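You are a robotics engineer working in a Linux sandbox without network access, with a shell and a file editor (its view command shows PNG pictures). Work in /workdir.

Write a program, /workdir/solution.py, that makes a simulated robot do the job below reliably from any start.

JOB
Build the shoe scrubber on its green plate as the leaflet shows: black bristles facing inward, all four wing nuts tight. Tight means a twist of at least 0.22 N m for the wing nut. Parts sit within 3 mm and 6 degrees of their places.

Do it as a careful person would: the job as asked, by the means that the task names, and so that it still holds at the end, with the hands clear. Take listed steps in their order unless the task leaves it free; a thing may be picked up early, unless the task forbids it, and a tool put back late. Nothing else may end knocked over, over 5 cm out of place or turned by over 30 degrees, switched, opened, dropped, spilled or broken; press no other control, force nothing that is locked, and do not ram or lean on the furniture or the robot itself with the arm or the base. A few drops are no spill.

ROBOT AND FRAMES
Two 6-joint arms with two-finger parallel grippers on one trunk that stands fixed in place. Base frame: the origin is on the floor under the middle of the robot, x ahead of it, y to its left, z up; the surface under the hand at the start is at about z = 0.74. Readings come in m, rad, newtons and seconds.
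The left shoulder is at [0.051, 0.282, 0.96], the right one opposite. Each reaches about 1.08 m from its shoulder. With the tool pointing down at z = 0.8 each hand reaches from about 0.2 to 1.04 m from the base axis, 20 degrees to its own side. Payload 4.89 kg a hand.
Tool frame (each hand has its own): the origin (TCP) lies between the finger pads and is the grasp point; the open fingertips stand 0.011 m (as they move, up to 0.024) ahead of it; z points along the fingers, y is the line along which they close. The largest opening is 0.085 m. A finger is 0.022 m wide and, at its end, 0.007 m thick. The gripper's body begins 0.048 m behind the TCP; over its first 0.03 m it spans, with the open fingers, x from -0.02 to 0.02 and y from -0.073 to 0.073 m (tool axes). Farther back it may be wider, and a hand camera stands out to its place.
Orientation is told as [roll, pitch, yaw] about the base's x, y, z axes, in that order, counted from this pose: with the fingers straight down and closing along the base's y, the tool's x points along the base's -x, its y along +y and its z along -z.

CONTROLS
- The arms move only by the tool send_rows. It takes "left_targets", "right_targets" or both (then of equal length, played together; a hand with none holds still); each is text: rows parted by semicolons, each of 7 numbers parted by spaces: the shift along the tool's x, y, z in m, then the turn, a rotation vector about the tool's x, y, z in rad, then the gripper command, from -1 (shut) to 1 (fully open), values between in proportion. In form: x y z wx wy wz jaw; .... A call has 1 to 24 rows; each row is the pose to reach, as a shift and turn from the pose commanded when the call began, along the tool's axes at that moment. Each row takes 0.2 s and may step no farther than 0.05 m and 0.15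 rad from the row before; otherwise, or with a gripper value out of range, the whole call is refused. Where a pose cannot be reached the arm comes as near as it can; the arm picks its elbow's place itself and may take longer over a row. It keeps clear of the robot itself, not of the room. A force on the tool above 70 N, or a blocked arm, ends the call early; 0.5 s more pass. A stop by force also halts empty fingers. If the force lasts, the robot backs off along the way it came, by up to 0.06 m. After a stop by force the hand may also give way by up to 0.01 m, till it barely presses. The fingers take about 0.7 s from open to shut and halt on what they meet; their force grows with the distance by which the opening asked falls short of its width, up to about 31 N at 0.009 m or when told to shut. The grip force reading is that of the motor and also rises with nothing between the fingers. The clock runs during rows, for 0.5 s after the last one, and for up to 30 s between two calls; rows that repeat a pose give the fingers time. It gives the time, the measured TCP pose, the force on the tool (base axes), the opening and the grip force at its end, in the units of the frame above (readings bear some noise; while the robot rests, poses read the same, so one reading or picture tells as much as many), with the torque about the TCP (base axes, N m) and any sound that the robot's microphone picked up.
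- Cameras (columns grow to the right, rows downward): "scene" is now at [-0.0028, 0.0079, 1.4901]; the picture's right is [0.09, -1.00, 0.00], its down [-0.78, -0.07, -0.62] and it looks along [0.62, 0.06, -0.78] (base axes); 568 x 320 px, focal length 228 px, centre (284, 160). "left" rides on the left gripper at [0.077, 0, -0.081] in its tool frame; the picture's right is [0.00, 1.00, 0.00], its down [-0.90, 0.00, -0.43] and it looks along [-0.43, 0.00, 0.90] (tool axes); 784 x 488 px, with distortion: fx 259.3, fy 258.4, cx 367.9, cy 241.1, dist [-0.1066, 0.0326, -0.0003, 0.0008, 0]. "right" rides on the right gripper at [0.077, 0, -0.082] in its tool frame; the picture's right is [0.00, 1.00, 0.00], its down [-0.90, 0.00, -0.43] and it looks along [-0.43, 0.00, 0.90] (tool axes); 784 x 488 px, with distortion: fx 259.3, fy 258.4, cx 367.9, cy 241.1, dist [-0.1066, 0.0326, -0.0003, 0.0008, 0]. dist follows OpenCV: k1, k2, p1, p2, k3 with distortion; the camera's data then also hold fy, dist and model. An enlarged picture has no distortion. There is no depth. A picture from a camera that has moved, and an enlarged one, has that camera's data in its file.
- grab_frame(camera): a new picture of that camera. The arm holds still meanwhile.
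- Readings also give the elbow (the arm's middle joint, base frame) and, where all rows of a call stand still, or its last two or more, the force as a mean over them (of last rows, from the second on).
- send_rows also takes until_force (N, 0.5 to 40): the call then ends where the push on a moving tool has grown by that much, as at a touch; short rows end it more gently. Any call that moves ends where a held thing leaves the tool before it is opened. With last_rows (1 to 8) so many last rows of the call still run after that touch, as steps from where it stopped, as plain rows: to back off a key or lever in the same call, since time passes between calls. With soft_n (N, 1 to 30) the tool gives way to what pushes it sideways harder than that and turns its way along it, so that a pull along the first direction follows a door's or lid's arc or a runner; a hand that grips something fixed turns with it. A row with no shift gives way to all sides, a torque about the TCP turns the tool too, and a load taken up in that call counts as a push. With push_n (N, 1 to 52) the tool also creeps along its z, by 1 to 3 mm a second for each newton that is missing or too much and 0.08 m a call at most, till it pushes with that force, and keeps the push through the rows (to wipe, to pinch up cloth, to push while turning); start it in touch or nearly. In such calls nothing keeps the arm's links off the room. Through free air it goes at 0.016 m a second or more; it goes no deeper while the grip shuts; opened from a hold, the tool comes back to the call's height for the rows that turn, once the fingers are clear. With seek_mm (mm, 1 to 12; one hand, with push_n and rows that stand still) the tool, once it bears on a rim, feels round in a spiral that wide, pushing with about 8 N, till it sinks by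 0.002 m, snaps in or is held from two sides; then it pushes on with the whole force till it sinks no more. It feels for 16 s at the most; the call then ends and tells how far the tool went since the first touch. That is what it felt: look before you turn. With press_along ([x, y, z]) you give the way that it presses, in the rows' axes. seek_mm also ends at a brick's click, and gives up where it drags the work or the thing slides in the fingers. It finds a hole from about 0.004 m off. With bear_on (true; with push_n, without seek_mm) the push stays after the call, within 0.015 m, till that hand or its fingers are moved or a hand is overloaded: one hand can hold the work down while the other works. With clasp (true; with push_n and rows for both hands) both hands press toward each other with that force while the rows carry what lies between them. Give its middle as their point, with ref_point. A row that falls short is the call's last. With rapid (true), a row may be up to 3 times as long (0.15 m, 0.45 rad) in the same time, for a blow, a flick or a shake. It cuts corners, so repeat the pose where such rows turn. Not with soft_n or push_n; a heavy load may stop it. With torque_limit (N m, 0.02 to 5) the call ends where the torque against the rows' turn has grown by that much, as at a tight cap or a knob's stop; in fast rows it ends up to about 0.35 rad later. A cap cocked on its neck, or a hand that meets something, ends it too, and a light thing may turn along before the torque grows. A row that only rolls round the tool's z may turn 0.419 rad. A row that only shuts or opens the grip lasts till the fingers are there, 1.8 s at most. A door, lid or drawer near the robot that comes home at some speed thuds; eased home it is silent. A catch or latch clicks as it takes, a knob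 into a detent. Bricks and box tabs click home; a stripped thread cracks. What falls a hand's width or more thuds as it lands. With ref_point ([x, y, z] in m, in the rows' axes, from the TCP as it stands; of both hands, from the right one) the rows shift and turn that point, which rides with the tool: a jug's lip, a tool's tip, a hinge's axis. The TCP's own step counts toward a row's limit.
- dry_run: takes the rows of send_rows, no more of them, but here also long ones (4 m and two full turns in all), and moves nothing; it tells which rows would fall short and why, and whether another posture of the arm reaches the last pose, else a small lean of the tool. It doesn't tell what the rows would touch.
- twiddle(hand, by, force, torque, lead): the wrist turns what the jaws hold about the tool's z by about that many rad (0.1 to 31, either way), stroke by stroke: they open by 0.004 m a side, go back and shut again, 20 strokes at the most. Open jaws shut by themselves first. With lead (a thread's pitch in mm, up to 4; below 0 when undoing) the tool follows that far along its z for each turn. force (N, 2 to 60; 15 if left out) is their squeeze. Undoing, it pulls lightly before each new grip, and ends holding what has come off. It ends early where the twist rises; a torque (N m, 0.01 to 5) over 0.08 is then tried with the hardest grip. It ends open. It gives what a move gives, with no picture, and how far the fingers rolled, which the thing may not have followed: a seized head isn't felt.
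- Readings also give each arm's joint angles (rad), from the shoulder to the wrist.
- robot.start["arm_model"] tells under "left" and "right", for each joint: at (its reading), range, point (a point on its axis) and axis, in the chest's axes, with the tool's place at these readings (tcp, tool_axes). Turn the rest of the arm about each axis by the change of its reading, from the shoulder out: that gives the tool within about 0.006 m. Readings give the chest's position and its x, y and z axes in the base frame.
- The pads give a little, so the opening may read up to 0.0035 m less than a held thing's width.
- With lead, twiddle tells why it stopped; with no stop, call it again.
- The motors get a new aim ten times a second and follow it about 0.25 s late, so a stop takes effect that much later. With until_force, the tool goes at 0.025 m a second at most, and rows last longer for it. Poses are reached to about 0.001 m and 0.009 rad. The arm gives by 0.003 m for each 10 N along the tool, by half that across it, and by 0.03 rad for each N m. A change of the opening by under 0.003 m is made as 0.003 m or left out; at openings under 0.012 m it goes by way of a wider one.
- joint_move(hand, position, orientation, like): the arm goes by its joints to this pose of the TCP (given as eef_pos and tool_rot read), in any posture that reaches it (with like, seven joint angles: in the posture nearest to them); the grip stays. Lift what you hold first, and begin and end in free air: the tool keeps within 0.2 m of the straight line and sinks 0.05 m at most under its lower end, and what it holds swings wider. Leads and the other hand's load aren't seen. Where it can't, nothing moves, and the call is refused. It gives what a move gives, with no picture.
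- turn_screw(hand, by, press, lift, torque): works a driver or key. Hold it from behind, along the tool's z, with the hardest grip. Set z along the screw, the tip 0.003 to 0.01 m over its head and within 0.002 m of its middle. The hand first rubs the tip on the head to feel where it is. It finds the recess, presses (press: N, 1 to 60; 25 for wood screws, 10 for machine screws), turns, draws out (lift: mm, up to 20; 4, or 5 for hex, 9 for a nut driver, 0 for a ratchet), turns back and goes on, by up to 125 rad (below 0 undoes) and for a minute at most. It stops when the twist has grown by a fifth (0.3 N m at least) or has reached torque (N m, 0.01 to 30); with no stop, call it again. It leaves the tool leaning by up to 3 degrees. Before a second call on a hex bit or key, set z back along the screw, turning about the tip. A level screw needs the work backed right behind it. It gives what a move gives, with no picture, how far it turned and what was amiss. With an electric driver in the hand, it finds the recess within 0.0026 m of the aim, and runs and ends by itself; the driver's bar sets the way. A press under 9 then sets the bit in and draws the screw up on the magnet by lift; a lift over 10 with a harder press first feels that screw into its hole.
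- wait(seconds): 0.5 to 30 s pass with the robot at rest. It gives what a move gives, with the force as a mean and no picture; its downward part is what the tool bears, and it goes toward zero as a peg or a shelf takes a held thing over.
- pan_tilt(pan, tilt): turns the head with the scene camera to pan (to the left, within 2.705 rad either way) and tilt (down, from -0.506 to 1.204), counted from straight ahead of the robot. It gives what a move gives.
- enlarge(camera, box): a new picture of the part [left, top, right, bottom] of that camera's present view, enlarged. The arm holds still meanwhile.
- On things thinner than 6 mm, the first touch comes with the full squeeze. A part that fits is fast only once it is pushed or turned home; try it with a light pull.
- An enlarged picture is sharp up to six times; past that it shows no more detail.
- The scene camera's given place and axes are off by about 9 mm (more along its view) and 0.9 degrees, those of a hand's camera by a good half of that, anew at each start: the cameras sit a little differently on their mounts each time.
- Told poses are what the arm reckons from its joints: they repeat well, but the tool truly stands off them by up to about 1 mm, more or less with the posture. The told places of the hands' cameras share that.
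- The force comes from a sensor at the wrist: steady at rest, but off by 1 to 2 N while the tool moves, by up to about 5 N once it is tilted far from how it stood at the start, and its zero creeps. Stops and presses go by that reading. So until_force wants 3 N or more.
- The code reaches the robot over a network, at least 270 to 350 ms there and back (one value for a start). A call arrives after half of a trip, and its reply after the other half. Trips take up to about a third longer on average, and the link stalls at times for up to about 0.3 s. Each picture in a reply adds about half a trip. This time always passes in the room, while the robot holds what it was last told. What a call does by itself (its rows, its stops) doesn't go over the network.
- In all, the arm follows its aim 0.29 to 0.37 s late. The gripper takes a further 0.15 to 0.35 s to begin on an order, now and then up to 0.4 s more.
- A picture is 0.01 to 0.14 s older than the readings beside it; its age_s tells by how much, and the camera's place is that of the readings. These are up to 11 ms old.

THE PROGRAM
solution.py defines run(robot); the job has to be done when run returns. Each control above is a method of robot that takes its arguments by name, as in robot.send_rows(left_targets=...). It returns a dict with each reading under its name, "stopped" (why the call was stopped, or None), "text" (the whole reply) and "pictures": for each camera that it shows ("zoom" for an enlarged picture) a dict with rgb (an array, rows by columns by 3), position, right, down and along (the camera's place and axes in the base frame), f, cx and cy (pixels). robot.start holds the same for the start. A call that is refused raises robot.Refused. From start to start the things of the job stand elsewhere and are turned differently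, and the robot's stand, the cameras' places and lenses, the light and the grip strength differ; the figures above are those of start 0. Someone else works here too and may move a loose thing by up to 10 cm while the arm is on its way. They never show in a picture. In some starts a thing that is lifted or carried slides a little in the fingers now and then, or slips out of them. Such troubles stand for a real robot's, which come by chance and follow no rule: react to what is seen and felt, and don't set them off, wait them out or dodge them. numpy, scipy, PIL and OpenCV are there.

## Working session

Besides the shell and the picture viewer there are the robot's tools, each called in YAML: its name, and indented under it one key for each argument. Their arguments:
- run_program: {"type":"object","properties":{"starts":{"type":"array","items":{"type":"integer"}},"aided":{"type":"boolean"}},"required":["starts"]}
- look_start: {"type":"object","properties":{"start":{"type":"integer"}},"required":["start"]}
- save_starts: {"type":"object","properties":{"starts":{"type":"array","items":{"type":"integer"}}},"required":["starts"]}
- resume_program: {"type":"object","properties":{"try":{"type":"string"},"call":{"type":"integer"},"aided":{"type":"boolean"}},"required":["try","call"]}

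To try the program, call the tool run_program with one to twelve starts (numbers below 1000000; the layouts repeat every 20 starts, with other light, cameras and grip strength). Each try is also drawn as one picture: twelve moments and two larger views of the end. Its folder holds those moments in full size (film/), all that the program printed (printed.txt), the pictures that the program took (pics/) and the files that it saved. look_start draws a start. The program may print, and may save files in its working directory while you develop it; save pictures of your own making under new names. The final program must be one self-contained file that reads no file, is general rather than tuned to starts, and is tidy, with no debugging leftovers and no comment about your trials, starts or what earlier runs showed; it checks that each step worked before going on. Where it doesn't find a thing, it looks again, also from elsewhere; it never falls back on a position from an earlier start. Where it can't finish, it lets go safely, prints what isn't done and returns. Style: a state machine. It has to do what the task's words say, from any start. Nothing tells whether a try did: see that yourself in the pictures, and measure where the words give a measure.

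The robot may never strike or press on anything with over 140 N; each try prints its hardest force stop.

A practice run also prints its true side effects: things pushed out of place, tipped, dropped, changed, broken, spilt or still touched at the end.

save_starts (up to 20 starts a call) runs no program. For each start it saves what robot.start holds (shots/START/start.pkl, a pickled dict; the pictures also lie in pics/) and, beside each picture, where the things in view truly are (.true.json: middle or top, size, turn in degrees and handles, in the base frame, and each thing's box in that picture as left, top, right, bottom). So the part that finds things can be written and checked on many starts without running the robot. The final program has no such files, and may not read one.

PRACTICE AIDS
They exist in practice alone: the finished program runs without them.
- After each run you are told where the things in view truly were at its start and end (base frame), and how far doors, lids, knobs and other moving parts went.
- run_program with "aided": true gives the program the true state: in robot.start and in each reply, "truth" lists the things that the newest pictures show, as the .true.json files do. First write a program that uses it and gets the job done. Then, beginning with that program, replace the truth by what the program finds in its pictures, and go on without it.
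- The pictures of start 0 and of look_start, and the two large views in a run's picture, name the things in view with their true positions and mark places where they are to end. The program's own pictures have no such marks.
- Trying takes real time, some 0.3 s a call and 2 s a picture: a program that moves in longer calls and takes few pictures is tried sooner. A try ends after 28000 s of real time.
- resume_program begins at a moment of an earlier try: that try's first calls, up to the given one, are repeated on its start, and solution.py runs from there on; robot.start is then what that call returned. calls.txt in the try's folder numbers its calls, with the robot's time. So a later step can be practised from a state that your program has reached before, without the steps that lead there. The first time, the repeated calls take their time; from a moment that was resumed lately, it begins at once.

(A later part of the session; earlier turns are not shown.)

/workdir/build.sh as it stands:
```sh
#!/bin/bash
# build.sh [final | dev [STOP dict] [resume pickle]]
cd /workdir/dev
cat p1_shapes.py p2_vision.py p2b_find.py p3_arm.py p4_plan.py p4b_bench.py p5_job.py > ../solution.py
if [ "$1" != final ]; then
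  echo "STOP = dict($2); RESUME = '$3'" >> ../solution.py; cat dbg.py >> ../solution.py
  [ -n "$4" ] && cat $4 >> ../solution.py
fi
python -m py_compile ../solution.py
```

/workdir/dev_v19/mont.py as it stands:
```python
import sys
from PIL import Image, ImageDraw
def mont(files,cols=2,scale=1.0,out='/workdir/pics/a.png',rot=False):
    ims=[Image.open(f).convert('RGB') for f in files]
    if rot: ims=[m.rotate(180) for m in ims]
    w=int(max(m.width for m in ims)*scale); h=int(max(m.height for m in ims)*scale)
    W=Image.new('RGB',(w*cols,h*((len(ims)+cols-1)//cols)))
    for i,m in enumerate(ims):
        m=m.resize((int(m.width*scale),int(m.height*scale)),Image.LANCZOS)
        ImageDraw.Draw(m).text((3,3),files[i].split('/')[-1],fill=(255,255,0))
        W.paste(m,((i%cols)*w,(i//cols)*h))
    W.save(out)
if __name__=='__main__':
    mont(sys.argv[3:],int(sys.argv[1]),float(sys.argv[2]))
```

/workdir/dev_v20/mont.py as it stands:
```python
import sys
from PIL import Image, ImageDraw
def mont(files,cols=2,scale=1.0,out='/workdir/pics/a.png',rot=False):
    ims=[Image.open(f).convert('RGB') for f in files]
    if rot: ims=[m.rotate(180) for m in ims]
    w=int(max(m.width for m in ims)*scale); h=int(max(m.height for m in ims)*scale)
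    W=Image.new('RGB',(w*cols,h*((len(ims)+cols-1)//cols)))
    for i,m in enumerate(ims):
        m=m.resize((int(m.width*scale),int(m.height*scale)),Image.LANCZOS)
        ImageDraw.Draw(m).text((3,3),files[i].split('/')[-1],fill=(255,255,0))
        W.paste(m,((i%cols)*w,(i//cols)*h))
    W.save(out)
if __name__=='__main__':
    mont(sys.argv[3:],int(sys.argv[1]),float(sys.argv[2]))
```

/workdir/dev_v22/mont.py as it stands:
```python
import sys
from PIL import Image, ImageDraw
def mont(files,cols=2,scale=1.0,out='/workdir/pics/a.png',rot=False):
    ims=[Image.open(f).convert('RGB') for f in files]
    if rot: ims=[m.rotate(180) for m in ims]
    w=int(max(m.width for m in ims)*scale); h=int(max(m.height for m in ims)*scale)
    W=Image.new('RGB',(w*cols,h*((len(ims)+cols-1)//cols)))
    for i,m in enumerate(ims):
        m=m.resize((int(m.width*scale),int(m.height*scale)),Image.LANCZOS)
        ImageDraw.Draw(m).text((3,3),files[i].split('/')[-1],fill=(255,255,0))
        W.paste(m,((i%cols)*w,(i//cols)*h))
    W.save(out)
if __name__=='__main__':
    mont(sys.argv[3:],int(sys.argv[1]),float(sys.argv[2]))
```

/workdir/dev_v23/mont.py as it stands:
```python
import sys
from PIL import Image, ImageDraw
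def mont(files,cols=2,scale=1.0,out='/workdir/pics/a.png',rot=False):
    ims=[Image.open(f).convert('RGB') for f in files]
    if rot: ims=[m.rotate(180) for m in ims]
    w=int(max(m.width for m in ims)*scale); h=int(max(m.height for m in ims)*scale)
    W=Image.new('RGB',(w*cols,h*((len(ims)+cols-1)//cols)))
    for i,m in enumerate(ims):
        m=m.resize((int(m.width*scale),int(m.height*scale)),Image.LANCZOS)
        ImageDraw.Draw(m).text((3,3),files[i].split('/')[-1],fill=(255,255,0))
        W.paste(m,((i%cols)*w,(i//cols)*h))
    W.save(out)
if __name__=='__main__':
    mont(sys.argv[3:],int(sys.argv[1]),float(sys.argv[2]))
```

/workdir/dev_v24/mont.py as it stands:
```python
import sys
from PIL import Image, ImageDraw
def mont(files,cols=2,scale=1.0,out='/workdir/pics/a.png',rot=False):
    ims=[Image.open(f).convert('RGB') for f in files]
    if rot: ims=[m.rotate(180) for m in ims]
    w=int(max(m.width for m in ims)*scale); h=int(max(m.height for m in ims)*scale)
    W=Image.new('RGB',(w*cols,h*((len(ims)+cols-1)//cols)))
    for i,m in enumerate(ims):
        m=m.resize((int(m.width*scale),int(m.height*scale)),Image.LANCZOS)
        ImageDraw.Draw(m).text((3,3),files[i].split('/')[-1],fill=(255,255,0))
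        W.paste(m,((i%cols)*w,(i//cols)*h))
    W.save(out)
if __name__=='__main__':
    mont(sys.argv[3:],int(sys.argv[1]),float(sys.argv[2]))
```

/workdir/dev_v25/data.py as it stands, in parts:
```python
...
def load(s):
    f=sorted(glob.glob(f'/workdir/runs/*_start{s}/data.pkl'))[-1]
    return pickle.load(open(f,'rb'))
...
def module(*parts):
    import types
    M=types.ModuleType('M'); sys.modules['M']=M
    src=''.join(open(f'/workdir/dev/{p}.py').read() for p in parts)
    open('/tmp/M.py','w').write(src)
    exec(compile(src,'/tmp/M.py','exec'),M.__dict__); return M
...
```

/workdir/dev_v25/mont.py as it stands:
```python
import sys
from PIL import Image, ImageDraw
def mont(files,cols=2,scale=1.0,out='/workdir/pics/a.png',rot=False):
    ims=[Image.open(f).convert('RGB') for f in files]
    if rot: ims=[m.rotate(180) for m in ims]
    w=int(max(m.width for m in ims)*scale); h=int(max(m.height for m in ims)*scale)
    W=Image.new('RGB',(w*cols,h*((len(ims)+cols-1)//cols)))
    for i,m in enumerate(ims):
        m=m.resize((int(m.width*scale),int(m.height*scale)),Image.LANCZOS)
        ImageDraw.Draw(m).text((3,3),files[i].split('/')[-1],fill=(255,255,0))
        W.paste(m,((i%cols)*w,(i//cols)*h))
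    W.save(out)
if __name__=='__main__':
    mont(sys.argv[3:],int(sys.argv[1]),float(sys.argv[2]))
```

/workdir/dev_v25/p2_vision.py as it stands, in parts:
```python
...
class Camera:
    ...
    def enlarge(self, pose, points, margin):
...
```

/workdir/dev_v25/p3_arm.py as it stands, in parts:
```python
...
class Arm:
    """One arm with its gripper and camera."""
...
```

```bash
cd /workdir; cat > dev/fin.py <<'E'
"""Offline access to a run of the final build: calibrates the cameras anew from its pictures."""
import glob, json, pickle, os, numpy as np, cv2, data
PARTS = 'p1_shapes p2_vision p2b_find p3_arm p4_plan p4b_bench p5_job'.split()
M = data.module(*PARTS)
r = lambda v, k=1000, n=1: np.round(np.asarray(v) * k, n).tolist()
class Fin:
    def __init__(s, name):
        s.dir = '/workdir/runs/' + name
        calls = [l.split() for l in open(s.dir + '/calls.txt')]
        nums = [(int(c[0]), float(c[1])) for c in calls if c[3] in ('enlarge', 'grab_frame')]
        files = [f for f in sorted(glob.glob(s.dir + '/pics/*.png'), key=lambda f: int(os.path.basename(f).split('_')[0])) if not os.path.basename(f).startswith('000')]
        s.pics = dict(zip([n for n, t in nums][-len(files):], files)); s.time = dict(nums)
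    def meta(s, n): return json.load(open(s.pics[n][:-3] + 'json'))
    def pic(s, n):
        p = s.meta(n); p['rgb'] = cv2.imread(s.pics[n])[..., ::-1]; return p
    def table(s, a=0, b=1e9):
        for n in s.pics:
            if a <= n <= b:
                p = s.meta(n); o, d = np.array(p['position']), np.array(p['along'])
                print(n, s.time[n], os.path.basename(s.pics[n]), p.get('camera', ''), r(o, 1000, 0), 'f', round(p['f']), 'along', r(d, 1, 2))
E
cd dev; python -c "
from fin import *
F=Fin('031_start136'); print(F.meta(list(F.pics)[3])); F.table(500,1130)"; cat data.py
```

```text
{'position': [0.5257, 0.0415, 1.0598], 'right': [-0.0008, 1.0, 0.0009], 'down': [0.8301, 0.0001, 0.5575], 'along': [0.5575, 0.0012, -0.8301], 'f': 534.2, 'cx': 361.3, 'cy': 407.0, 'age_s': 0.028}
503 1224.6 559_zoom.png  [284.0, 223.0, 1139.0] f 488 along [0.43, -0.0, -0.9]
505 1228.2 561_zoom.png  [554.0, 224.0, 1139.0] f 488 along [0.43, -0.0, -0.9]
507 1231.5 563_zoom.png  [554.0, 464.0, 1139.0] f 488 along [0.43, -0.0, -0.9]
509 1235.1 565_zoom.png  [283.0, 463.0, 1137.0] f 486 along [0.43, -0.0, -0.9]
513 1243.0 569_zoom.png  [289.0, -117.0, 1135.0] f 499 along [0.43, 0.0, -0.9]
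515 1246.5 571_zoom.png  [559.0, -118.0, 1135.0] f 496 along [0.43, 0.0, -0.9]
517 1249.9 573_zoom.png  [558.0, -358.0, 1136.0] f 496 along [0.43, 0.0, -0.9]
519 1253.5 575_zoom.png  [288.0, -356.0, 1136.0] f 499 along [0.43, -0.01, -0.9]
522 1267.0 578_zoom.png  [381.0, -294.0, 920.0] f 1371 along [0.3, -0.31, -0.9]
525 1273.9 581_zoom.png  [382.0, -396.0, 920.0] f 1367 along [0.3, 0.31, -0.9]
529 1285.5 586_zoom.png  [375.0, -346.0, 913.0] f 1517 along [0.18, 0.0, -0.98]
541 1314.0 598_zoom.png  [394.0, 132.0, 1137.0] f 484 along [0.43, 0.0, -0.9]
543 1317.4 600_zoom.png  [605.0, 134.0, 1126.0] f 494 along [0.56, -0.0, -0.83]
545 1320.8 602_zoom.png  [605.0, 373.0, 1127.0] f 496 along [0.56, -0.0, -0.83]
547 1324.2 604_zoom.png  [393.0, 372.0, 1138.0] f 486 along [0.43, -0.0, -0.9]
551 1333.2 608_zoom.png  [398.0, -28.0, 1134.0] f 497 along [0.43, -0.0, -0.9]
553 1336.5 610_zoom.png  [610.0, -29.0, 1124.0] f 507 along [0.56, 0.0, -0.83]
555 1339.9 612_zoom.png  [609.0, -268.0, 1125.0] f 509 along [0.56, 0.0, -0.83]
557 1343.2 614_zoom.png  [398.0, -268.0, 1136.0] f 501 along [0.43, -0.0, -0.9]
560 1356.3 618_zoom.png  [314.0, -236.0, 920.0] f 1398 along [0.3, -0.31, -0.9]
563 1363.3 621_zoom.png  [313.0, -339.0, 921.0] f 1334 along [0.3, 0.31, -0.9]
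567 1375.4 625_zoom.png  [349.0, -286.0, 923.0] f 1517 along [-0.17, 0.02, -0.99]
579 1404.1 637_zoom.png  [354.0, 273.0, 1138.0] f 483 along [0.43, 0.0, -0.9]
581 1407.7 639_zoom.png  [624.0, 273.0, 1139.0] f 484 along [0.43, 0.0, -0.9]
583 1411.5 641_zoom.png  [565.0, 514.0, 1128.0] f 494 along [0.56, 0.0, -0.83]
585 1414.9 643_zoom.png  [354.0, 514.0, 1138.0] f 487 along [0.43, -0.0, -0.9]
589 1423.0 647_zoom.png  [359.0, -167.0, 1134.0] f 499 along [0.43, -0.0, -0.9]
591 1426.7 650_zoom.png  [628.0, -168.0, 1135.0] f 499 along [0.43, -0.0, -0.9]
593 1430.0 652_zoom.png  [628.0, -408.0, 1135.0] f 499 along [0.43, 0.0, -0.9]
595 1433.6 654_zoom.png  [359.0, -408.0, 1135.0] f 499 along [0.43, 0.0, -0.9]
599 1450.6 658_zoom.png  [420.0, -85.0, 933.0] f 1308 along [0.3, -0.31, -0.9]
602 1457.2 661_zoom.png  [420.0, -191.0, 934.0] f 1338 along [0.3, 0.31, -0.9]
606 1470.3 665_zoom.png  [348.0, -109.0, 826.0] f 1531 along [0.92, -0.21, -0.33]
613 1487.0 672_zoom.png  [364.0, 23.0, 1001.0] f 1493 along [-0.23, 0.24, -0.94]
623 1516.6 683_zoom.png  [303.0, 87.0, 925.0] f 1533 along [0.3, -0.31, -0.9]
626 1523.3 686_zoom.png  [304.0, -15.0, 926.0] f 1265 along [0.3, 0.31, -0.9]
631 1540.1 691_zoom.png  [290.0, 101.0, 901.0] f 1531 along [0.29, -0.32, -0.9]
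637 1552.7 697_zoom.png  [448.0, 172.0, 974.0] f 1036 along [0.41, -0.13, -0.9]
638 1553.3 698_zoom.png  [448.0, 172.0, 974.0] f 434 along [0.41, -0.13, -0.9]
639 1553.8 699_zoom.png  [448.0, 172.0, 974.0] f 1531 along [0.41, -0.13, -0.9]
701 1706.0 763_zoom.png  [464.0, 91.0, 1028.0] f 1468 along [0.3, 0.31, -0.9]
705 1721.6 767_zoom.png  [317.0, -249.0, 921.0] f 1382 along [0.3, -0.31, -0.9]
708 1728.6 770_zoom.png  [318.0, -352.0, 922.0] f 1434 along [0.29, 0.31, -0.9]
712 1740.7 774_zoom.png  [353.0, -308.0, 923.0] f 1517 along [-0.15, -0.07, -0.99]
724 1769.6 787_zoom.png  [333.0, 174.0, 1138.0] f 487 along [0.43, -0.0, -0.9]
726 1773.2 789_zoom.png  [603.0, 173.0, 1139.0] f 488 along [0.43, -0.0, -0.9]
728 1776.5 791_zoom.png  [603.0, 413.0, 1140.0] f 488 along [0.43, 0.0, -0.9]
730 1780.0 793_zoom.png  [334.0, 413.0, 1139.0] f 486 along [0.43, 0.0, -0.9]
734 1788.2 797_zoom.png  [338.0, -67.0, 1135.0] f 500 along [0.43, 0.0, -0.9]
736 1791.8 799_zoom.png  [608.0, -68.0, 1135.0] f 499 along [0.43, 0.0, -0.9]
738 1795.1 801_zoom.png  [608.0, -308.0, 1136.0] f 499 along [0.43, 0.0, -0.9]
740 1798.6 803_zoom.png  [338.0, -307.0, 1135.0] f 499 along [0.43, 0.0, -0.9]
743 1810.1 806_zoom.png  [329.0, -255.0, 921.0] f 1399 along [0.3, -0.31, -0.9]
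746 1817.0 809_zoom.png  [328.0, -356.0, 922.0] f 1486 along [0.3, 0.3, -0.9]
750 1828.8 813_zoom.png  [371.0, -320.0, 923.0] f 1517 along [-0.07, -0.15, -0.99]
762 1856.4 826_zoom.png  [283.0, 222.0, 1139.0] f 486 along [0.43, 0.0, -0.9]
764 1860.0 828_zoom.png  [554.0, 223.0, 1138.0] f 486 along [0.43, 0.0, -0.9]
766 1863.3 830_zoom.png  [552.0, 464.0, 1138.0] f 488 along [0.43, -0.0, -0.9]
768 1866.9 832_zoom.png  [283.0, 462.0, 1139.0] f 488 along [0.43, -0.0, -0.9]
772 1874.7 836_zoom.png  [288.0, -118.0, 1135.0] f 499 along [0.43, 0.0, -0.9]
774 1878.2 838_zoom.png  [559.0, -119.0, 1135.0] f 500 along [0.43, 0.0, -0.9]
776 1881.6 840_zoom.png  [558.0, -358.0, 1136.0] f 500 along [0.43, 0.0, -0.9]
778 1885.1 842_zoom.png  [288.0, -356.0, 1135.0] f 497 along [0.43, -0.0, -0.9]
781 1897.1 845_zoom.png  [339.0, -253.0, 920.0] f 1498 along [0.3, -0.31, -0.9]
784 1904.1 848_zoom.png  [339.0, -354.0, 921.0] f 1411 along [0.3, 0.31, -0.9]
789 1920.3 853_zoom.png  [394.0, -336.0, 920.0] f 1506 along [-0.08, 0.48, -0.87]
801 1950.6 865_zoom.png  [393.0, 132.0, 1139.0] f 491 along [0.43, -0.0, -0.9]
803 1953.9 867_zoom.png  [605.0, 133.0, 1128.0] f 496 along [0.56, 0.0, -0.83]
805 1957.3 870_zoom.png  [604.0, 373.0, 1126.0] f 494 along [0.56, 0.0, -0.83]
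807 1960.6 872_zoom.png  [393.0, 373.0, 1138.0] f 489 along [0.43, -0.0, -0.9]
811 1969.6 876_zoom.png  [398.0, -28.0, 1136.0] f 501 along [0.43, 0.0, -0.9]
813 1973.0 878_zoom.png  [610.0, -28.0, 1125.0] f 509 along [0.56, 0.0, -0.83]
815 1976.5 880_zoom.png  [610.0, -268.0, 1125.0] f 507 along [0.56, -0.0, -0.83]
817 1979.9 882_zoom.png  [398.0, -267.0, 1135.0] f 497 along [0.43, -0.0, -0.9]
820 1989.7 885_zoom.png  [348.0, -245.0, 922.0] f 1533 along [0.3, -0.31, -0.9]
823 1996.6 888_zoom.png  [348.0, -347.0, 922.0] f 1382 along [0.3, 0.31, -0.9]
828 2012.4 893_zoom.png  [466.0, -392.0, 820.0] f 1525 along [-0.55, 0.77, -0.33]
841 2044.2 906_zoom.png  [353.0, 273.0, 1138.0] f 484 along [0.43, 0.0, -0.9]
843 2047.7 908_zoom.png  [624.0, 273.0, 1138.0] f 484 along [0.43, 0.0, -0.9]
845 2051.4 910_zoom.png  [565.0, 513.0, 1127.0] f 496 along [0.56, -0.0, -0.83]
847 2054.8 912_zoom.png  [354.0, 513.0, 1138.0] f 486 along [0.43, 0.0, -0.9]
851 2062.8 917_zoom.png  [358.0, -168.0, 1135.0] f 501 along [0.43, 0.0, -0.9]
853 2066.4 919_zoom.png  [628.0, -168.0, 1136.0] f 501 along [0.43, 0.0, -0.9]
855 2069.8 921_zoom.png  [628.0, -408.0, 1136.0] f 501 along [0.43, 0.0, -0.9]
857 2073.3 923_zoom.png  [358.0, -408.0, 1135.0] f 498 along [0.43, 0.0, -0.9]
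860 2084.7 926_zoom.png  [350.0, -238.0, 921.0] f 1401 along [0.3, -0.31, -0.9]
863 2091.7 929_zoom.png  [351.0, -340.0, 922.0] f 1449 along [0.3, 0.31, -0.9]
867 2104.3 933_zoom.png  [413.0, -291.0, 923.0] f 1517 along [-0.32, 0.09, -0.94]
879 2134.1 945_zoom.png  [333.0, 172.0, 1139.0] f 489 along [0.43, -0.0, -0.9]
881 2137.7 947_zoom.png  [603.0, 173.0, 1138.0] f 489 along [0.43, -0.0, -0.9]
883 2141.0 949_zoom.png  [604.0, 413.0, 1139.0] f 489 along [0.43, -0.0, -0.9]
885 2144.6 951_zoom.png  [334.0, 412.0, 1138.0] f 489 along [0.43, -0.0, -0.9]
889 2152.9 955_zoom.png  [338.0, -68.0, 1135.0] f 500 along [0.43, 0.0, -0.9]
891 2156.5 957_zoom.png  [608.0, -68.0, 1135.0] f 499 along [0.43, 0.0, -0.9]
893 2159.8 959_zoom.png  [609.0, -308.0, 1135.0] f 499 along [0.43, 0.0, -0.9]
895 2163.3 961_zoom.png  [339.0, -308.0, 1136.0] f 497 along [0.43, -0.01, -0.9]
898 2174.8 965_zoom.png  [345.0, -229.0, 921.0] f 1269 along [0.3, -0.31, -0.9]
901 2181.8 968_zoom.png  [346.0, -331.0, 920.0] f 1521 along [0.3, 0.31, -0.9]
906 2199.6 973_zoom.png  [496.0, -228.0, 839.0] f 1517 along [-0.78, -0.39, -0.49]
919 2233.7 986_zoom.png  [283.0, 222.0, 1138.0] f 488 along [0.43, -0.0, -0.9]
921 2237.2 988_zoom.png  [553.0, 222.0, 1138.0] f 489 along [0.43, -0.0, -0.9]
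923 2240.5 990_zoom.png  [554.0, 462.0, 1139.0] f 488 along [0.43, -0.0, -0.9]
925 2244.1 992_zoom.png  [284.0, 463.0, 1138.0] f 488 along [0.43, -0.0, -0.9]
929 2251.8 996_zoom.png  [287.0, -118.0, 1135.0] f 499 along [0.43, 0.0, -0.9]
931 2255.4 998_zoom.png  [558.0, -118.0, 1135.0] f 499 along [0.43, 0.0, -0.9]
933 2258.7 1000_zoom.png  [558.0, -358.0, 1136.0] f 499 along [0.43, 0.0, -0.9]
935 2262.2 1002_zoom.png  [288.0, -358.0, 1135.0] f 499 along [0.43, 0.0, -0.9]
938 2273.8 1005_zoom.png  [333.0, -226.0, 921.0] f 1274 along [0.3, -0.31, -0.9]
941 2280.7 1008_zoom.png  [333.0, -327.0, 921.0] f 1434 along [0.3, 0.31, -0.9]
946 2298.2 1014_zoom.png  [420.0, -166.0, 827.0] f 1526 along [-0.3, -0.87, -0.4]
959 2334.1 1027_zoom.png  [392.0, 132.0, 1138.0] f 488 along [0.43, -0.0, -0.9]
961 2337.4 1029_zoom.png  [604.0, 132.0, 1127.0] f 494 along [0.56, 0.0, -0.83]
963 2340.8 1031_zoom.png  [605.0, 372.0, 1127.0] f 494 along [0.56, 0.0, -0.83]
965 2344.1 1033_zoom.png  [394.0, 373.0, 1138.0] f 486 along [0.43, -0.0, -0.9]
969 2353.2 1037_zoom.png  [398.0, -28.0, 1136.0] f 500 along [0.43, 0.0, -0.9]
971 2356.6 1039_zoom.png  [610.0, -28.0, 1124.0] f 507 along [0.56, 0.01, -0.83]
973 2359.9 1041_zoom.png  [610.0, -268.0, 1125.0] f 505 along [0.56, 0.0, -0.83]
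975 2363.3 1043_zoom.png  [398.0, -268.0, 1134.0] f 492 along [0.44, 0.01, -0.9]
978 2374.6 1046_zoom.png  [338.0, -185.0, 919.0] f 1363 along [0.3, -0.31, -0.9]
981 2381.6 1049_zoom.png  [337.0, -287.0, 918.0] f 1382 along [0.3, 0.31, -0.9]
985 2392.1 1053_zoom.png  [370.0, -304.0, 901.0] f 1521 along [0.08, 0.34, -0.94]
991 2405.1 1059_zoom.png  [352.0, -93.0, 975.0] f 1520 along [0.0, 0.35, -0.94]
999 2428.6 1068_zoom.png  [299.0, 30.0, 925.0] f 1352 along [0.3, -0.31, -0.9]
1002 2435.6 1071_zoom.png  [300.0, -76.0, 925.0] f 1310 along [0.3, 0.31, -0.9]
1007 2451.6 1076_zoom.png  [346.0, -38.0, 927.0] f 1497 along [0.0, 0.33, -0.94]
1014 2469.4 1083_zoom.png  [312.0, -64.0, 892.0] f 1265 along [0.29, 0.9, -0.33]
1026 2506.6 1095_zoom.png  [302.0, 107.0, 924.0] f 1416 along [0.3, -0.31, -0.9]
1029 2513.4 1098_zoom.png  [302.0, 6.0, 924.0] f 1412 along [0.3, 0.31, -0.9]
1033 2524.0 1102_zoom.png  [279.0, 57.0, 898.0] f 1544 along [0.43, 0.0, -0.9]
1046 2554.2 1116_zoom.png  [354.0, 272.0, 1139.0] f 489 along [0.43, 0.0, -0.9]
1048 2557.7 1118_zoom.png  [624.0, 273.0, 1139.0] f 489 along [0.43, 0.0, -0.9]
1050 2561.5 1120_zoom.png  [564.0, 514.0, 1126.0] f 496 along [0.56, -0.01, -0.83]
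1052 2564.8 1122_zoom.png  [354.0, 514.0, 1138.0] f 486 along [0.43, -0.0, -0.9]
1056 2573.3 1126_zoom.png  [359.0, -167.0, 1135.0] f 499 along [0.43, -0.0, -0.9]
1058 2576.9 1128_zoom.png  [629.0, -167.0, 1135.0] f 499 along [0.43, -0.0, -0.9]
1060 2580.5 1130_zoom.png  [629.0, -407.0, 1135.0] f 499 along [0.43, -0.0, -0.9]
1062 2584.1 1132_zoom.png  [359.0, -407.0, 1136.0] f 499 along [0.43, -0.0, -0.9]
1066 2597.4 1136_zoom.png  [300.0, 111.0, 927.0] f 1353 along [0.3, -0.31, -0.9]
1069 2604.4 1139_zoom.png  [300.0, 5.0, 927.0] f 1340 along [0.3, 0.31, -0.9]
1073 2615.2 1143_zoom.png  [274.0, 57.0, 901.0] f 1496 along [0.43, 0.0, -0.91]
1079 2627.9 1149_zoom.png  [450.0, 5.0, 974.0] f 1064 along [0.36, -0.23, -0.9]
1080 2628.6 1150_zoom.png  [450.0, 5.0, 974.0] f 341 along [0.36, -0.23, -0.9]
1081 2629.1 1151_zoom.png  [450.0, 5.0, 974.0] f 1531 along [0.36, -0.23, -0.9]
import sys, json, pickle, glob, numpy as np, cv2
sys.path.insert(0,'/workdir/dev')
class FakeCam:
    def __init__(s,fix,name): s.fix=fix; s.name=name; s.bias=np.eye(4)
def truth(s):
    d={}
    for c in ('scene','left','right'):
        for t in json.load(open(f'/workdir/shots/{s%20}/pics/000_{c}.true.json'))['things']:
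            d[(t['name'],tuple(t['centre']))]=t
    return list(d.values())
def load(s):
    f=sorted(glob.glob(f'/workdir/runs/*_start{s}/data.pkl'))[-1]
    return pickle.load(open(f,'rb'))
def mk(M,d,fix,opening=85):
    sh=M.Shot.__new__(M.Shot)
    p=dict(rgb=d['rgb'],position=d['told'][:3,3],right=d['told'][:3,0],down=d['told'][:3,1],along=d['told'][:3,2],f=d['f'],cx=d['centre'][0]+.5,cy=d['centre'][1]+.5)
    sh=M.Shot(p,FakeCam(fix,d['cam']))
    if d['tool'] is not None: sh.screens=[(M.gripper_outline(opening),d['tool'])]
    return sh
def save(ims,cols,path='/workdir/pics/a.png',scale=1):
    ims=[np.uint8(np.clip(i,0,255)) for i in ims]
    ims=[np.dstack([i]*3) if i.ndim==2 else i for i in ims]
    h=max(i.shape[0] for i in ims); w=max(i.shape[1] for i in ims)
    rows=(len(ims)+cols-1)//cols
    out=np.zeros((rows*h,cols*w,3),np.uint8)
    for k,i in enumerate(ims): out[k//cols*h:k//cols*h+i.shape[0],k%cols*w:k%cols*w+i.shape[1]]=i
    if scale!=1: out=cv2.resize(out,None,fx=scale,fy=scale,interpolation=cv2.INTER_AREA if scale<1 else cv2.INTER_CUBIC)
    cv2.imwrite(path,out[...,::-1])
def module(*parts):
    import types
    M=types.ModuleType('M'); sys.modules['M']=M
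    src=''.join(open(f'/workdir/dev/{p}.py').read() for p in parts)
    open('/tmp/M.py','w').write(src)
    exec(compile(src,'/tmp/M.py','exec'),M.__dict__); return M
KIND={'red bottom brush':'red brush','scraper bar':'scraper bar','black side brush':'side brush','spacer sleeve':'sleeve','wing nut':'wing nut','green scrubber plate':'plate'}
def tpose(M,t):
    k=KIND[t['name']]; yaw=np.radians(t['yaw']+{'red brush':90,'side brush':-90}.get(k,0))
    return k, M.shift(t['centre'])@M.turn(yaw*M.Z)@M.shift(-M.SHAPES[k].middle)
def draw(M,shot,items,crop=None,zoom=3):
    im=np.uint8(shot.rgb)
    if crop is None: x0,y0,x1,y1=0,0,*shot.size
    else:
        px=shot.project(crop); x0,y0=np.maximum(px.min(0)-12,0).astype(int); x1,y1=np.minimum(px.max(0)+12,shot.size).astype(int)
    im=cv2.resize(im[y0:y1,x0:x1],None,fx=zoom,fy=zoom,interpolation=cv2.INTER_CUBIC)
    for shape,pose in items:
        p,n,w,_=M.outline(shape,pose,shot)
        for q,nn in zip((shot.project(p)-(x0,y0)+.5)*zoom-.5,n):
            t=np.array([nn[1],-nn[0]])*1.5
            cv2.line(im,tuple(np.int32((q-t)*16)),tuple(np.int32((q+t)*16)),(0,255,0),1,cv2.LINE_AA,4)
    return im
```

```bash
cd /workdir; P=runs/031_start136/pics; python dev/mont.py 3 0.66 $P/578_zoom.png $P/581_zoom.png $P/586_zoom.png $P/618_zoom.png $P/621_zoom.png $P/625_zoom.png $P/767_zoom.png $P/770_zoom.png $P/774_zoom.png $P/806_zoom.png $P/809_zoom.png $P/813_zoom.png; sed -n 523,545p runs/031_start136/calls.txt
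```

```text
523 1271.2 s send_rows
524 1273.6 s send_rows
525 1273.9 s enlarge
526 1278.3 s send_rows
527 1281.7 s send_rows
528 1285.1 s send_rows
529 1285.5 s enlarge
530 1287.5 s send_rows
531 1290.8 s send_rows
532 1293.0 s send_rows
533 1295.0 s send_rows
534 1296.6 s send_rows
535 1297.8 s send_rows
536 1299.5 s send_rows
537 1301.9 s send_rows
538 1306.7 s send_rows
539 1310.2 s send_rows
540 1313.7 s send_rows
541 1314.0 s enlarge
542 1317.0 s send_rows
543 1317.4 s enlarge
544 1320.5 s send_rows
545 1320.8 s enlarge
```

View /workdir/pics/a.png

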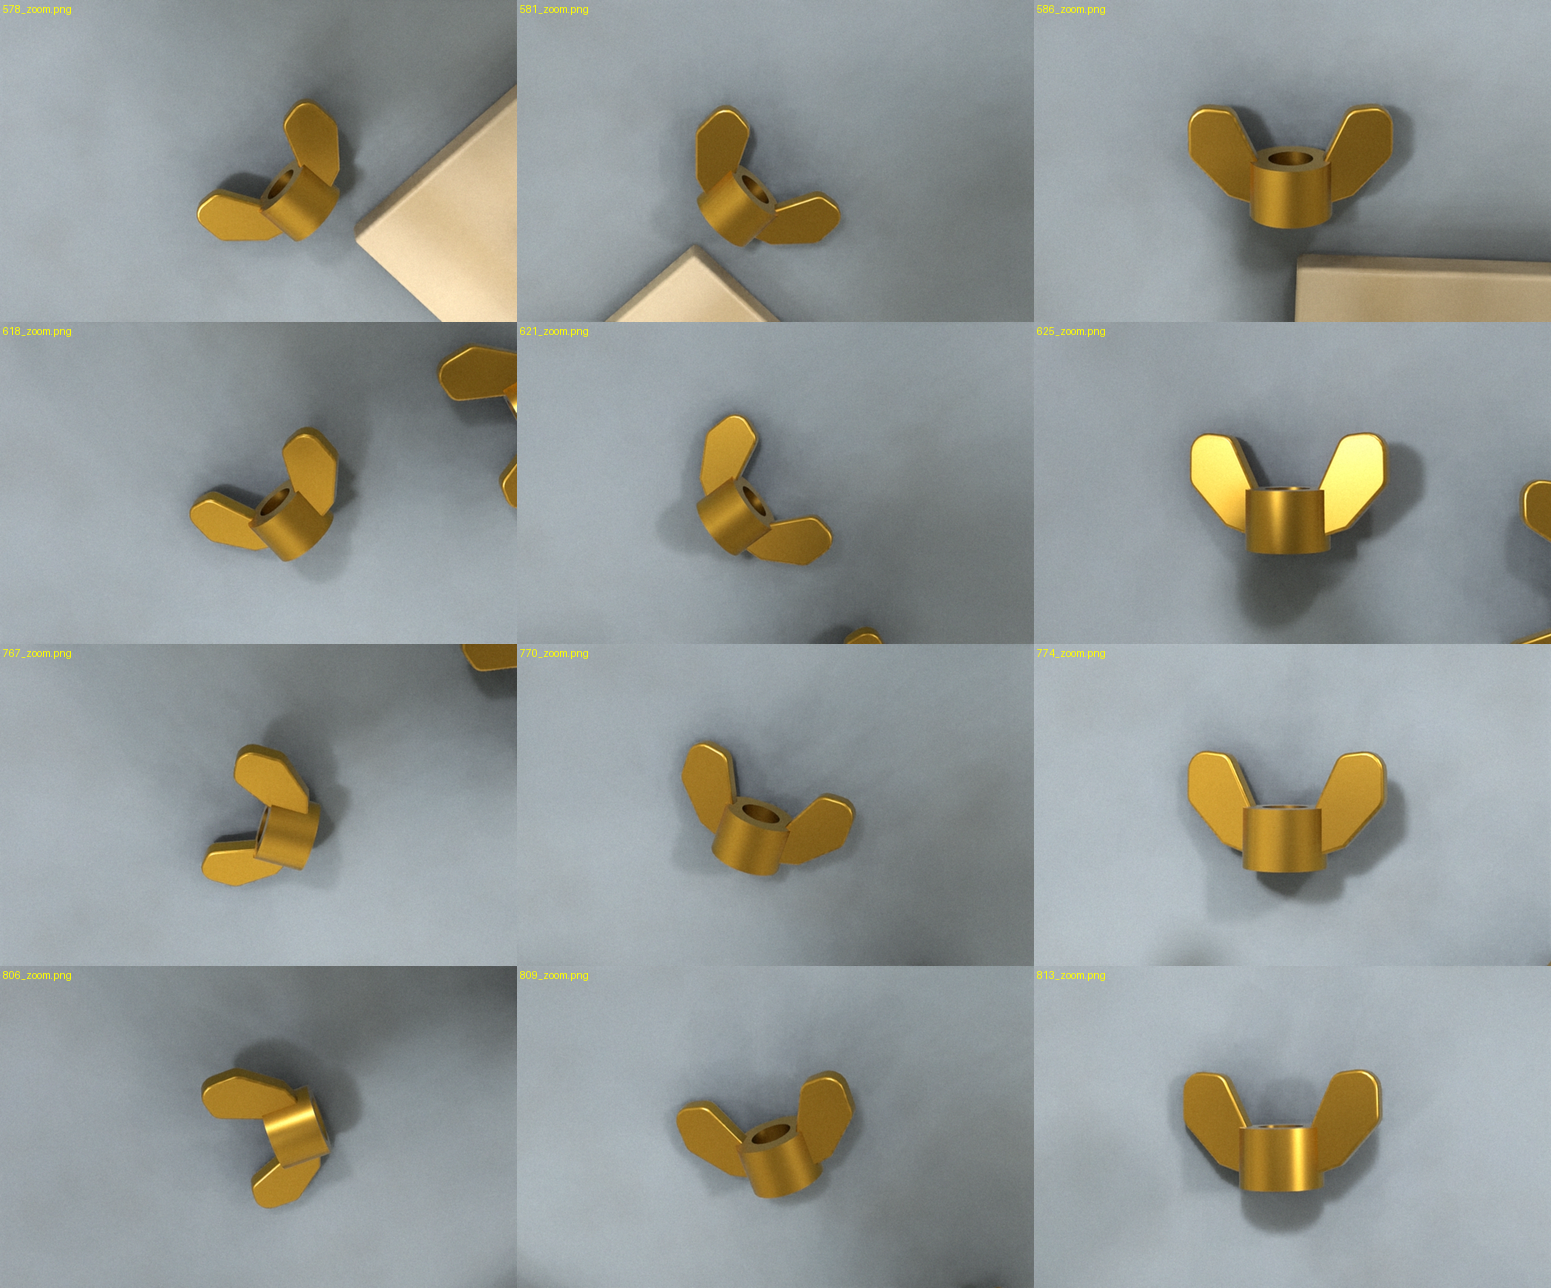

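```bash
cd /workdir; cat > solution.py <<'E'
def run(robot):
    s = robot.start
    print({k: v for k, v in s.items() if k.startswith('right') or k in ('clock', 'stopped')})
    print(s.get('text', '')[:600])
    o = robot.enlarge(camera='right', box=[268, 200, 468, 325])
    o = robot.grab_frame(camera='right')
    print([t for t in o.get('truth', []) if 'nut' in t['name']])
    o = robot.wait(seconds=1)
    print({k: v for k, v in o.items() if k.startswith('right') or k in ('clock', 'stopped')})
E
```

```text
(no output)
```

resume_program:
  try: "031_start136"
  call: 533
  aided: true

```text
start 136: the program ran to its end; ended at 1298 s after 3 calls; force stops 0; side effects: none; picture: runs/032_start136/film.png
truly, at the start (base frame, m): green scrubber plate middle [0.602, 0.053, 0.789], turned -93.0 degrees; red bottom brush middle [0.628, 0.237, 0.769], turned -89.0 degrees; red bottom brush middle [0.626, 0.301, 0.769], turned -89.0 degrees; red bottom brush middle [0.624, 0.365, 0.769], turned -89.0 degrees; scraper bar middle [0.676, 0.446, 0.766], turned 8.0 degrees; black side brush middle [0.622, -0.13, 0.764], turned -90.0 degrees; scraper bar middle [0.62, -0.32, 0.766], turned 0.0 degrees; black side brush middle [0.697, -0.23, 0.764], turned -101.0 degrees; spacer sleeve middle [0.465, 0.4, 0.764], turned 152.0 degrees; spacer sleeve middle [0.281, 0.261, 0.755], turned 12.0 degrees; spacer sleeve middle [0.435, 0.336, 0.749], turned 100.0 degrees; spacer sleeve middle [0.41, 0.251, 0.755], turned 151.0 degrees; wing nut middle [0.386, -0.236, 0.748], turned -13.0 degrees; wing nut middle [0.388, -0.32, 0.748], turned 69.0 degrees; wing nut middle [0.431, -0.344, 0.748], turned -88.0 degrees; wing nut middle [0.47, -0.152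, 0.757], turned -85.0 degrees
truly, at the end (base frame, m): green scrubber plate middle [0.602, 0.053, 0.789], turned -93.0 degrees; red bottom brush middle [0.6, 0.004, 0.77], turned -93.0 degrees; red bottom brush middle [0.602, 0.053, 0.77], turned -92.0 degrees; red bottom brush middle [0.605, 0.103, 0.77], turned -93.0 degrees; scraper bar middle [0.684, 0.049, 0.775], turned -93.0 degrees; black side brush middle [0.597, -0.026, 0.807], turned 87.0 degrees; scraper bar middle [0.519, 0.058, 0.775], turned 87.0 degrees; black side brush middle [0.606, 0.132, 0.807], turned -93.0 degrees; spacer sleeve middle [0.689, 0.142, 0.777], turned 119.0 degrees; spacer sleeve middle [0.681, -0.043, 0.777], turned 64.0 degrees; wing nut middle [0.386, -0.236, 0.748], turned -13.0 degrees; wing nut middle [0.363, -0.287, 0.748], turned -95.0 degrees; wing nut middle [0.471, -0.137, 0.757], turned -102.0 degrees; side brush board middle [0.594, -0.219, 0.748], turned -91.0 degrees
{'stopped': None, 'clock': 1295.0, 'right_eef_pos': [0.4259, -0.3443, 0.7712], 'right_tool_rot': [0.002, 0.262, 0.028], 'right_ft_force': [-0.2, 1.2, 2.1], 'right_mean force': [0.15, 0.85, 2.02], 'right_torque': [-0.15, -0.09, 0.08], 'right_width': 0.046, 'right_grasp_force': 0.0, 'right_joint angles': [-0.134, 0.283, 0.0, 2.327, 2.349, 1.611, -0.157], 'right_elbow': [0.1779, -0.4289, 1.3679], "right joints allow a turn about the tool's z of": [3.142, -2.793]}
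clock: 1295.0
left_eef_pos: [0.2801, 0.4102, 1.1001]
left_tool_rot: [-0.002, -0.004, 0.0]
left_ft_force: [-1.6, 1.1, 0.5]
left_mean force: [-1.72, 0.82, 0.36]
left_torque: [-0.14, -0.2, 0.0]
left_width: 0.0851
left_grasp_force: 0.0
left_joint angles: [-0.614, -0.81, 0.0, 2.152, 1.344, 1.567, -0.614]
left_elbow: [-0.1879, 0.2369, 1.253]
right_eef_pos: [0.4259, -0.3443, 0.7712]
right_tool_rot: [0.002, 0.262, 0.028]
right_ft_force: [-0.2, 1.2, 2.1]
right_mean force: [0.15, 0.85, 2.02]
right_torque: [-0.15, -0.09, 0.08]
right_width: 0.046
right_grasp_force: 0.0
right_joint angles: [-0.134, 0.283, 
[{'name': 'wing nut', 'centre': [0.386, -0.236, 0.748], 'size': [0.039, 0.016, 0.022], 'yaw': -13.0, 'tilt': 90, 'foot_top_z': [0.74, 0.756]}, {'name': 'wing nut', 'centre': [0.689, 0.142, 0.833], 'size': [0.039, 0.016, 0.022], 'yaw': 48.0, 'tilt': 0, 'foot_top_z': [0.822, 0.843]}, {'name': 'wing nut', 'centre': [0.363, -0.287, 0.748], 'size': [0.039, 0.016, 0.022], 'yaw': -95.0, 'tilt': 90, 'foot_top_z': [0.734, 0.761]}, {'name': 'wing nut', 'centre': [0.471, -0.137, 0.757], 'size': [0.039, 0.016, 0.022], 'yaw': -102.0, 'tilt': 90, 'foot_top_z': [0.743, 0.77]}]
{'stopped': None, 'clock': 1297.9, 'right_eef_pos': [0.4259, -0.3443, 0.7712], 'right_tool_rot': [0.002, 0.262, 0.028], 'right_ft_force': [0.1, 1.0, 2.2], 'right_mean force': [0.16, 0.88, 2.02], 'right_torque': [-0.12, -0.06, 0.08], 'right_width': 0.046, 'right_grasp_force': 0.0, 'right_joint angles': [-0.134, 0.283, 0.0, 2.327, 2.349, 1.611, -0.157], 'right_elbow': [0.1779, -0.4289, 1.3679]}
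```

```bash
cd /workdir; ./build.sh final; cmp solution.py dev_v25/solution_final.py && echo restored; nproc
cat >> dev/fin.py <<'E'
    def robot(s):
        class R: pass
        rb = R(); st = pickle.load(open('/workdir/shots/0/start.pkl', 'rb')) if os.path.exists('/workdir/shots/0/start.pkl') else None
        rb.start = dict(st); rb.start['pictures'] = {}
        for c in ('scene', 'left', 'right'):
            p = json.load(open(s.dir + '/pics/000_%s.json' % c)); p['rgb'] = cv2.imread(s.dir + '/pics/000_%s.png' % c)[..., ::-1]
            rb.start['pictures'][c] = p
        return rb
E
cd dev; python -c "
from fin import *
F=Fin('031_start136'); F.table(0,62); print(F.robot().start['pictures']['left'].keys())
F=Fin('031_start131'); F.table(0,102)
"; ls ../shots | head -30 | tr '\n' ' '
```

```text
restored
2
4 8.7 005_scene.png  [-3.0, -0.0, 1490.0] f 243 along [0.62, -0.0, -0.78]
6 11.3 007_zoom.png  [202.0, 410.0, 1183.0] f 1396 along [0.43, -0.0, -0.9]
9 19.2 011_zoom.png  [526.0, 42.0, 1060.0] f 465 along [0.56, 0.0, -0.83]
10 19.8 012_zoom.png  [526.0, 42.0, 1060.0] f 534 along [0.56, 0.0, -0.83]
12 24.0 015_zoom.png  [572.0, 16.0, 1064.0] f 422 along [0.21, 0.42, -0.88]
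14 29.6 018_zoom.png  [558.0, 161.0, 1041.0] f 455 along [0.51, -0.34, -0.79]
16 34.4 020_zoom.png  [440.0, 50.0, 1009.0] f 532 along [0.84, 0.0, -0.55]
18 39.5 023_zoom.png  [572.0, 84.0, 1064.0] f 414 along [0.2, -0.42, -0.88]
20 44.5 026_zoom.png  [516.0, -19.0, 1042.0] f 491 along [0.64, 0.2, -0.74]
22 47.9 029_zoom.png  [208.0, -411.0, 1174.0] f 1396 along [0.43, 0.0, -0.9]
26 62.0 035_zoom.png  [529.0, 53.0, 1053.0] f 465 along [0.56, -0.0, -0.83]
27 62.6 036_zoom.png  [529.0, 53.0, 1053.0] f 522 along [0.56, -0.0, -0.83]
29 66.7 039_zoom.png  [565.0, 84.0, 1057.0] f 413 along [0.21, -0.42, -0.88]
31 72.3 042_zoom.png  [554.0, -56.0, 1034.0] f 434 along [0.52, 0.34, -0.79]
33 76.8 044_zoom.png  [438.0, 52.0, 1003.0] f 530 along [0.84, 0.0, -0.55]
35 82.0 047_zoom.png  [564.0, 21.0, 1056.0] f 423 along [0.21, 0.43, -0.88]
37 87.0 049_zoom.png  [513.0, 121.0, 1036.0] f 498 along [0.64, -0.21, -0.74]
41 98.5 055_zoom.png  [338.0, 174.0, 1138.0] f 487 along [0.43, 0.0, -0.9]
43 102.1 058_zoom.png  [608.0, 175.0, 1138.0] f 484 along [0.43, 0.0, -0.9]
45 105.4 060_zoom.png  [607.0, 413.0, 1138.0] f 484 along [0.43, 0.0, -0.9]
47 109.0 063_zoom.png  [338.0, 414.0, 1138.0] f 488 along [0.43, -0.0, -0.9]
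50 115.6 067_zoom.png  [342.0, -67.0, 1130.0] f 492 along [0.43, -0.0, -0.9]
52 119.2 069_zoom.png  [612.0, -67.0, 1130.0] f 492 along [0.43, -0.0, -0.9]
54 122.6 072_zoom.png  [613.0, -307.0, 1130.0] f 490 along [0.43, 0.0, -0.9]
56 126.1 074_zoom.png  [344.0, -308.0, 1130.0] f 492 along [0.43, 0.0, -0.9]
59 162.9 078_zoom.png  [552.0, 376.0, 1019.0] f 705 along [0.3, -0.31, -0.9]
61 167.6 080_zoom.png  [552.0, 226.0, 1019.0] f 688 along [0.3, 0.31, -0.9]
dict_keys(['position', 'right', 'down', 'along', 'f', 'cx', 'cy', 'fy', 'dist', 'model', 'age_s', 'rgb'])
4 8.2 005_scene.png  [-3.0, 0.0, 1490.0] f 232 along [0.62, 0.0, -0.78]
6 11.1 007_zoom.png  [203.0, 410.0, 1181.0] f 1396 along [0.43, -0.0, -0.9]
9 19.1 011_zoom.png  [662.0, -28.0, 1058.0] f 461 along [0.56, 0.0, -0.83]
10 19.7 012_zoom.png  [662.0, -28.0, 1058.0] f 513 along [0.56, 0.0, -0.83]
12 23.9 015_zoom.png  [714.0, -40.0, 1063.0] f 427 along [0.21, 0.43, -0.88]
14 29.5 018_zoom.png  [701.0, 104.0, 1040.0] f 405 along [0.52, -0.34, -0.79]
16 33.9 020_zoom.png  [584.0, -5.0, 1007.0] f 619 along [0.84, -0.0, -0.54]
18 39.1 023_zoom.png  [714.0, 28.0, 1063.0] f 431 along [0.21, -0.42, -0.88]
20 44.1 026_zoom.png  [660.0, -74.0, 1041.0] f 461 along [0.64, 0.21, -0.74]
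24 53.4 031_scene.png  [-3.0, 2.0, 1490.0] f 232 along [0.62, 0.02, -0.78]
26 56.0 033_zoom.png  [203.0, 408.0, 1182.0] f 1396 along [0.43, 0.0, -0.9]
29 64.1 037_zoom.png  [662.0, -27.0, 1059.0] f 465 along [0.56, 0.0, -0.83]
30 64.8 038_zoom.png  [662.0, -27.0, 1059.0] f 519 along [0.56, 0.0, -0.83]
32 69.0 041_zoom.png  [713.0, -38.0, 1064.0] f 430 along [0.21, 0.43, -0.88]
34 74.6 044_zoom.png  [700.0, 105.0, 1040.0] f 405 along [0.52, -0.34, -0.79]
36 79.0 046_zoom.png  [583.0, -5.0, 1008.0] f 622 along [0.84, -0.0, -0.54]
38 84.2 049_zoom.png  [714.0, 28.0, 1064.0] f 436 along [0.2, -0.42, -0.88]
40 89.2 052_zoom.png  [658.0, -75.0, 1041.0] f 457 along [0.64, 0.21, -0.74]
42 92.9 054_zoom.png  [204.0, -409.0, 1182.0] f 1396 along [0.43, 0.0, -0.9]
46 106.7 060_zoom.png  [679.0, -7.0, 1060.0] f 467 along [0.56, 0.0, -0.83]
47 107.3 061_zoom.png  [679.0, -7.0, 1060.0] f 487 along [0.56, 0.0, -0.83]
49 111.5 064_zoom.png  [720.0, 23.0, 1064.0] f 434 along [0.21, -0.42, -0.88]
51 116.9 066_zoom.png  [708.0, -121.0, 1040.0] f 407 along [0.52, 0.34, -0.79]
53 121.3 069_zoom.png  [590.0, -11.0, 1007.0] f 622 along [0.84, 0.0, -0.55]
55 126.3 071_zoom.png  [721.0, -45.0, 1063.0] f 428 along [0.21, 0.43, -0.88]
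57 131.2 074_zoom.png  [665.0, 58.0, 1042.0] f 455 along [0.64, -0.2, -0.74]
60 142.2 078_zoom.png  [495.0, 111.0, 1137.0] f 497 along [0.43, 0.0, -0.9]
62 145.6 080_zoom.png  [706.0, 112.0, 1126.0] f 501 along [0.56, 0.0, -0.83]
64 149.0 083_zoom.png  [763.0, 352.0, 1137.0] f 497 along [0.43, 0.0, -0.9]
66 152.6 085_zoom.png  [494.0, 350.0, 1136.0] f 491 along [0.43, 0.0, -0.9]
69 160.2 089_zoom.png  [495.0, -127.0, 1137.0] f 472 along [0.43, -0.0, -0.9]
71 163.6 091_zoom.png  [707.0, -129.0, 1125.0] f 475 along [0.56, 0.0, -0.83]
73 167.0 094_zoom.png  [766.0, -368.0, 1136.0] f 470 along [0.43, 0.0, -0.9]
75 170.6 096_zoom.png  [496.0, -367.0, 1137.0] f 471 along [0.43, 0.0, -0.9]
78 209.2 100_zoom.png  [726.0, 230.0, 1015.0] f 659 along [0.3, -0.31, -0.9]
80 214.0 102_zoom.png  [727.0, 80.0, 1015.0] f 818 along [0.3, 0.31, -0.9]
84 224.1 107_zoom.png  [724.0, 168.0, 912.0] f 415 along [0.43, -0.07, -0.9]
90 238.4 114_zoom.png  [784.0, 67.0, 976.0] f 300 along [0.01, -0.43, -0.9]
91 239.0 115_zoom.png  [784.0, 67.0, 976.0] f 428 along [0.01, -0.43, -0.9]
92 239.6 116_zoom.png  [784.0, 67.0, 976.0] f 1416 along [0.01, -0.43, -0.9]
100 260.4 126_zoom.png  [677.0, -89.0, 1037.0] f 781 along [0.3, 0.31, -0.9]
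102 267.5 128_zoom.png  [697.0, 375.0, 1017.0] f 710 along [0.3, -0.31, -0.9]
0 1 10 11 12 13 14 15 16 17 18 19 2 3 4 5 6 7 8 9 
```

```bash
cd /workdir; ls runs/032_start136/pics | tail -8; for f in $(ls runs/032_start136/pics/*.json | tail -4); do echo $f; head -c 400 $f; echo; done; cd dev; python - <<'E'
from fin import *
for s in range(20):
    st=pickle.load(open('/workdir/shots/%d/start.pkl'%s,'rb'))
    class R: start=st
    out=[]
    for n in ('left','right'):
        a=M.Arm(R,n); out.append(r(a.stray))
    print(s,out)
E
```

```text
592_zoom.json
592_zoom.png
593_right.json
593_right.png
runs/032_start136/pics/592_zoom.json
{"position": [0.3757, -0.3465, 0.8626], "right": [-0.028, 0.9996, 0.0012], "down": [0.9831, 0.0274, 0.1809], "along": [0.1808, 0.0062, -0.9835], "f": 985.0, "cx": 392.1, "cy": 159.4, "age_s": 0.045}
runs/032_start136/pics/593_right.json
{"position": [0.3757, -0.3465, 0.8626], "right": [-0.028, 0.9996, 0.0012], "down": [0.9831, 0.0274, 0.1809], "along": [0.1808, 0.0062, -0.9835], "f": 259.3, "cx": 367.9, "cy": 241.1, "fy": 258.4, "dist": [-0.1066, 0.0326, -0.0003, 0.0008, 0], "model": "radial", "age_s": 0.034}
0 [[0.1, -0.7, 0.3], [-0.2, 1.7, -0.5]]
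1 [[0.4, -0.8, 0.8], [0.0, 1.9, -0.4]]
2 [[-0.4, -0.2, 0.6], [1.5, 0.7, -0.6]]
3 [[-0.5, 0.2, 0.7], [0.2, 0.1, -1.2]]
4 [[-0.1, 0.7, 0.8], [1.0, -1.5, -0.5]]
5 [[0.6, 0.1, 0.5], [-1.3, 0.1, -0.6]]
6 [[-0.4, 0.0, 0.5], [1.4, -0.8, -0.6]]
7 [[-0.3, 0.6, 0.8], [0.7, -1.5, -0.5]]
8 [[0.8, -0.8, 0.9], [-0.5, 1.6, -0.6]]
9 [[0.3, -0.7, 0.9], [-0.0, 1.5, -0.6]]
10 [[1.2, -0.1, 0.7], [-1.4, 0.3, -0.6]]
11 [[-0.5, 0.3, 0.9], [1.7, -0.2, -0.5]]
12 [[-0.1, -0.3, 0.5], [0.8, 1.2, -0.6]]
13 [[-0.6, 0.5, 0.7], [1.4, -0.7, -0.6]]
14 [[-0.8, 0.3, 1.0], [1.6, -1.1, -0.8]]
15 [[0.3, -0.7, 0.4], [0.7, 1.5, -0.6]]
16 [[0.2, -0.7, 0.7], [0.2, 1.3, -0.1]]
17 [[1.1, 0.3, 0.7], [-2.0, -0.3, -0.5]]
18 [[0.8, -0.5, 1.0], [-1.3, 1.4, -0.5]]
19 [[-0.2, 0.2, 0.4], [1.7, -0.8, -0.5]]
```

save_starts:
  starts: [136,128,120,132,131,129]

```text
shots/136: start.pkl, pics/000_scene.true.json, pics/000_right.true.json, pics/000_left.true.json
shots/128: start.pkl, pics/000_scene.true.json, pics/000_right.true.json, pics/000_left.true.json
shots/120: start.pkl, pics/000_scene.true.json, pics/000_right.true.json, pics/000_left.true.json
shots/132: start.pkl, pics/000_scene.true.json, pics/000_right.true.json, pics/000_left.true.json
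shots/131: start.pkl, pics/000_scene.true.json, pics/000_right.true.json, pics/000_left.true.json
shots/129: start.pkl, pics/000_scene.true.json, pics/000_right.true.json, pics/000_left.true.json
```

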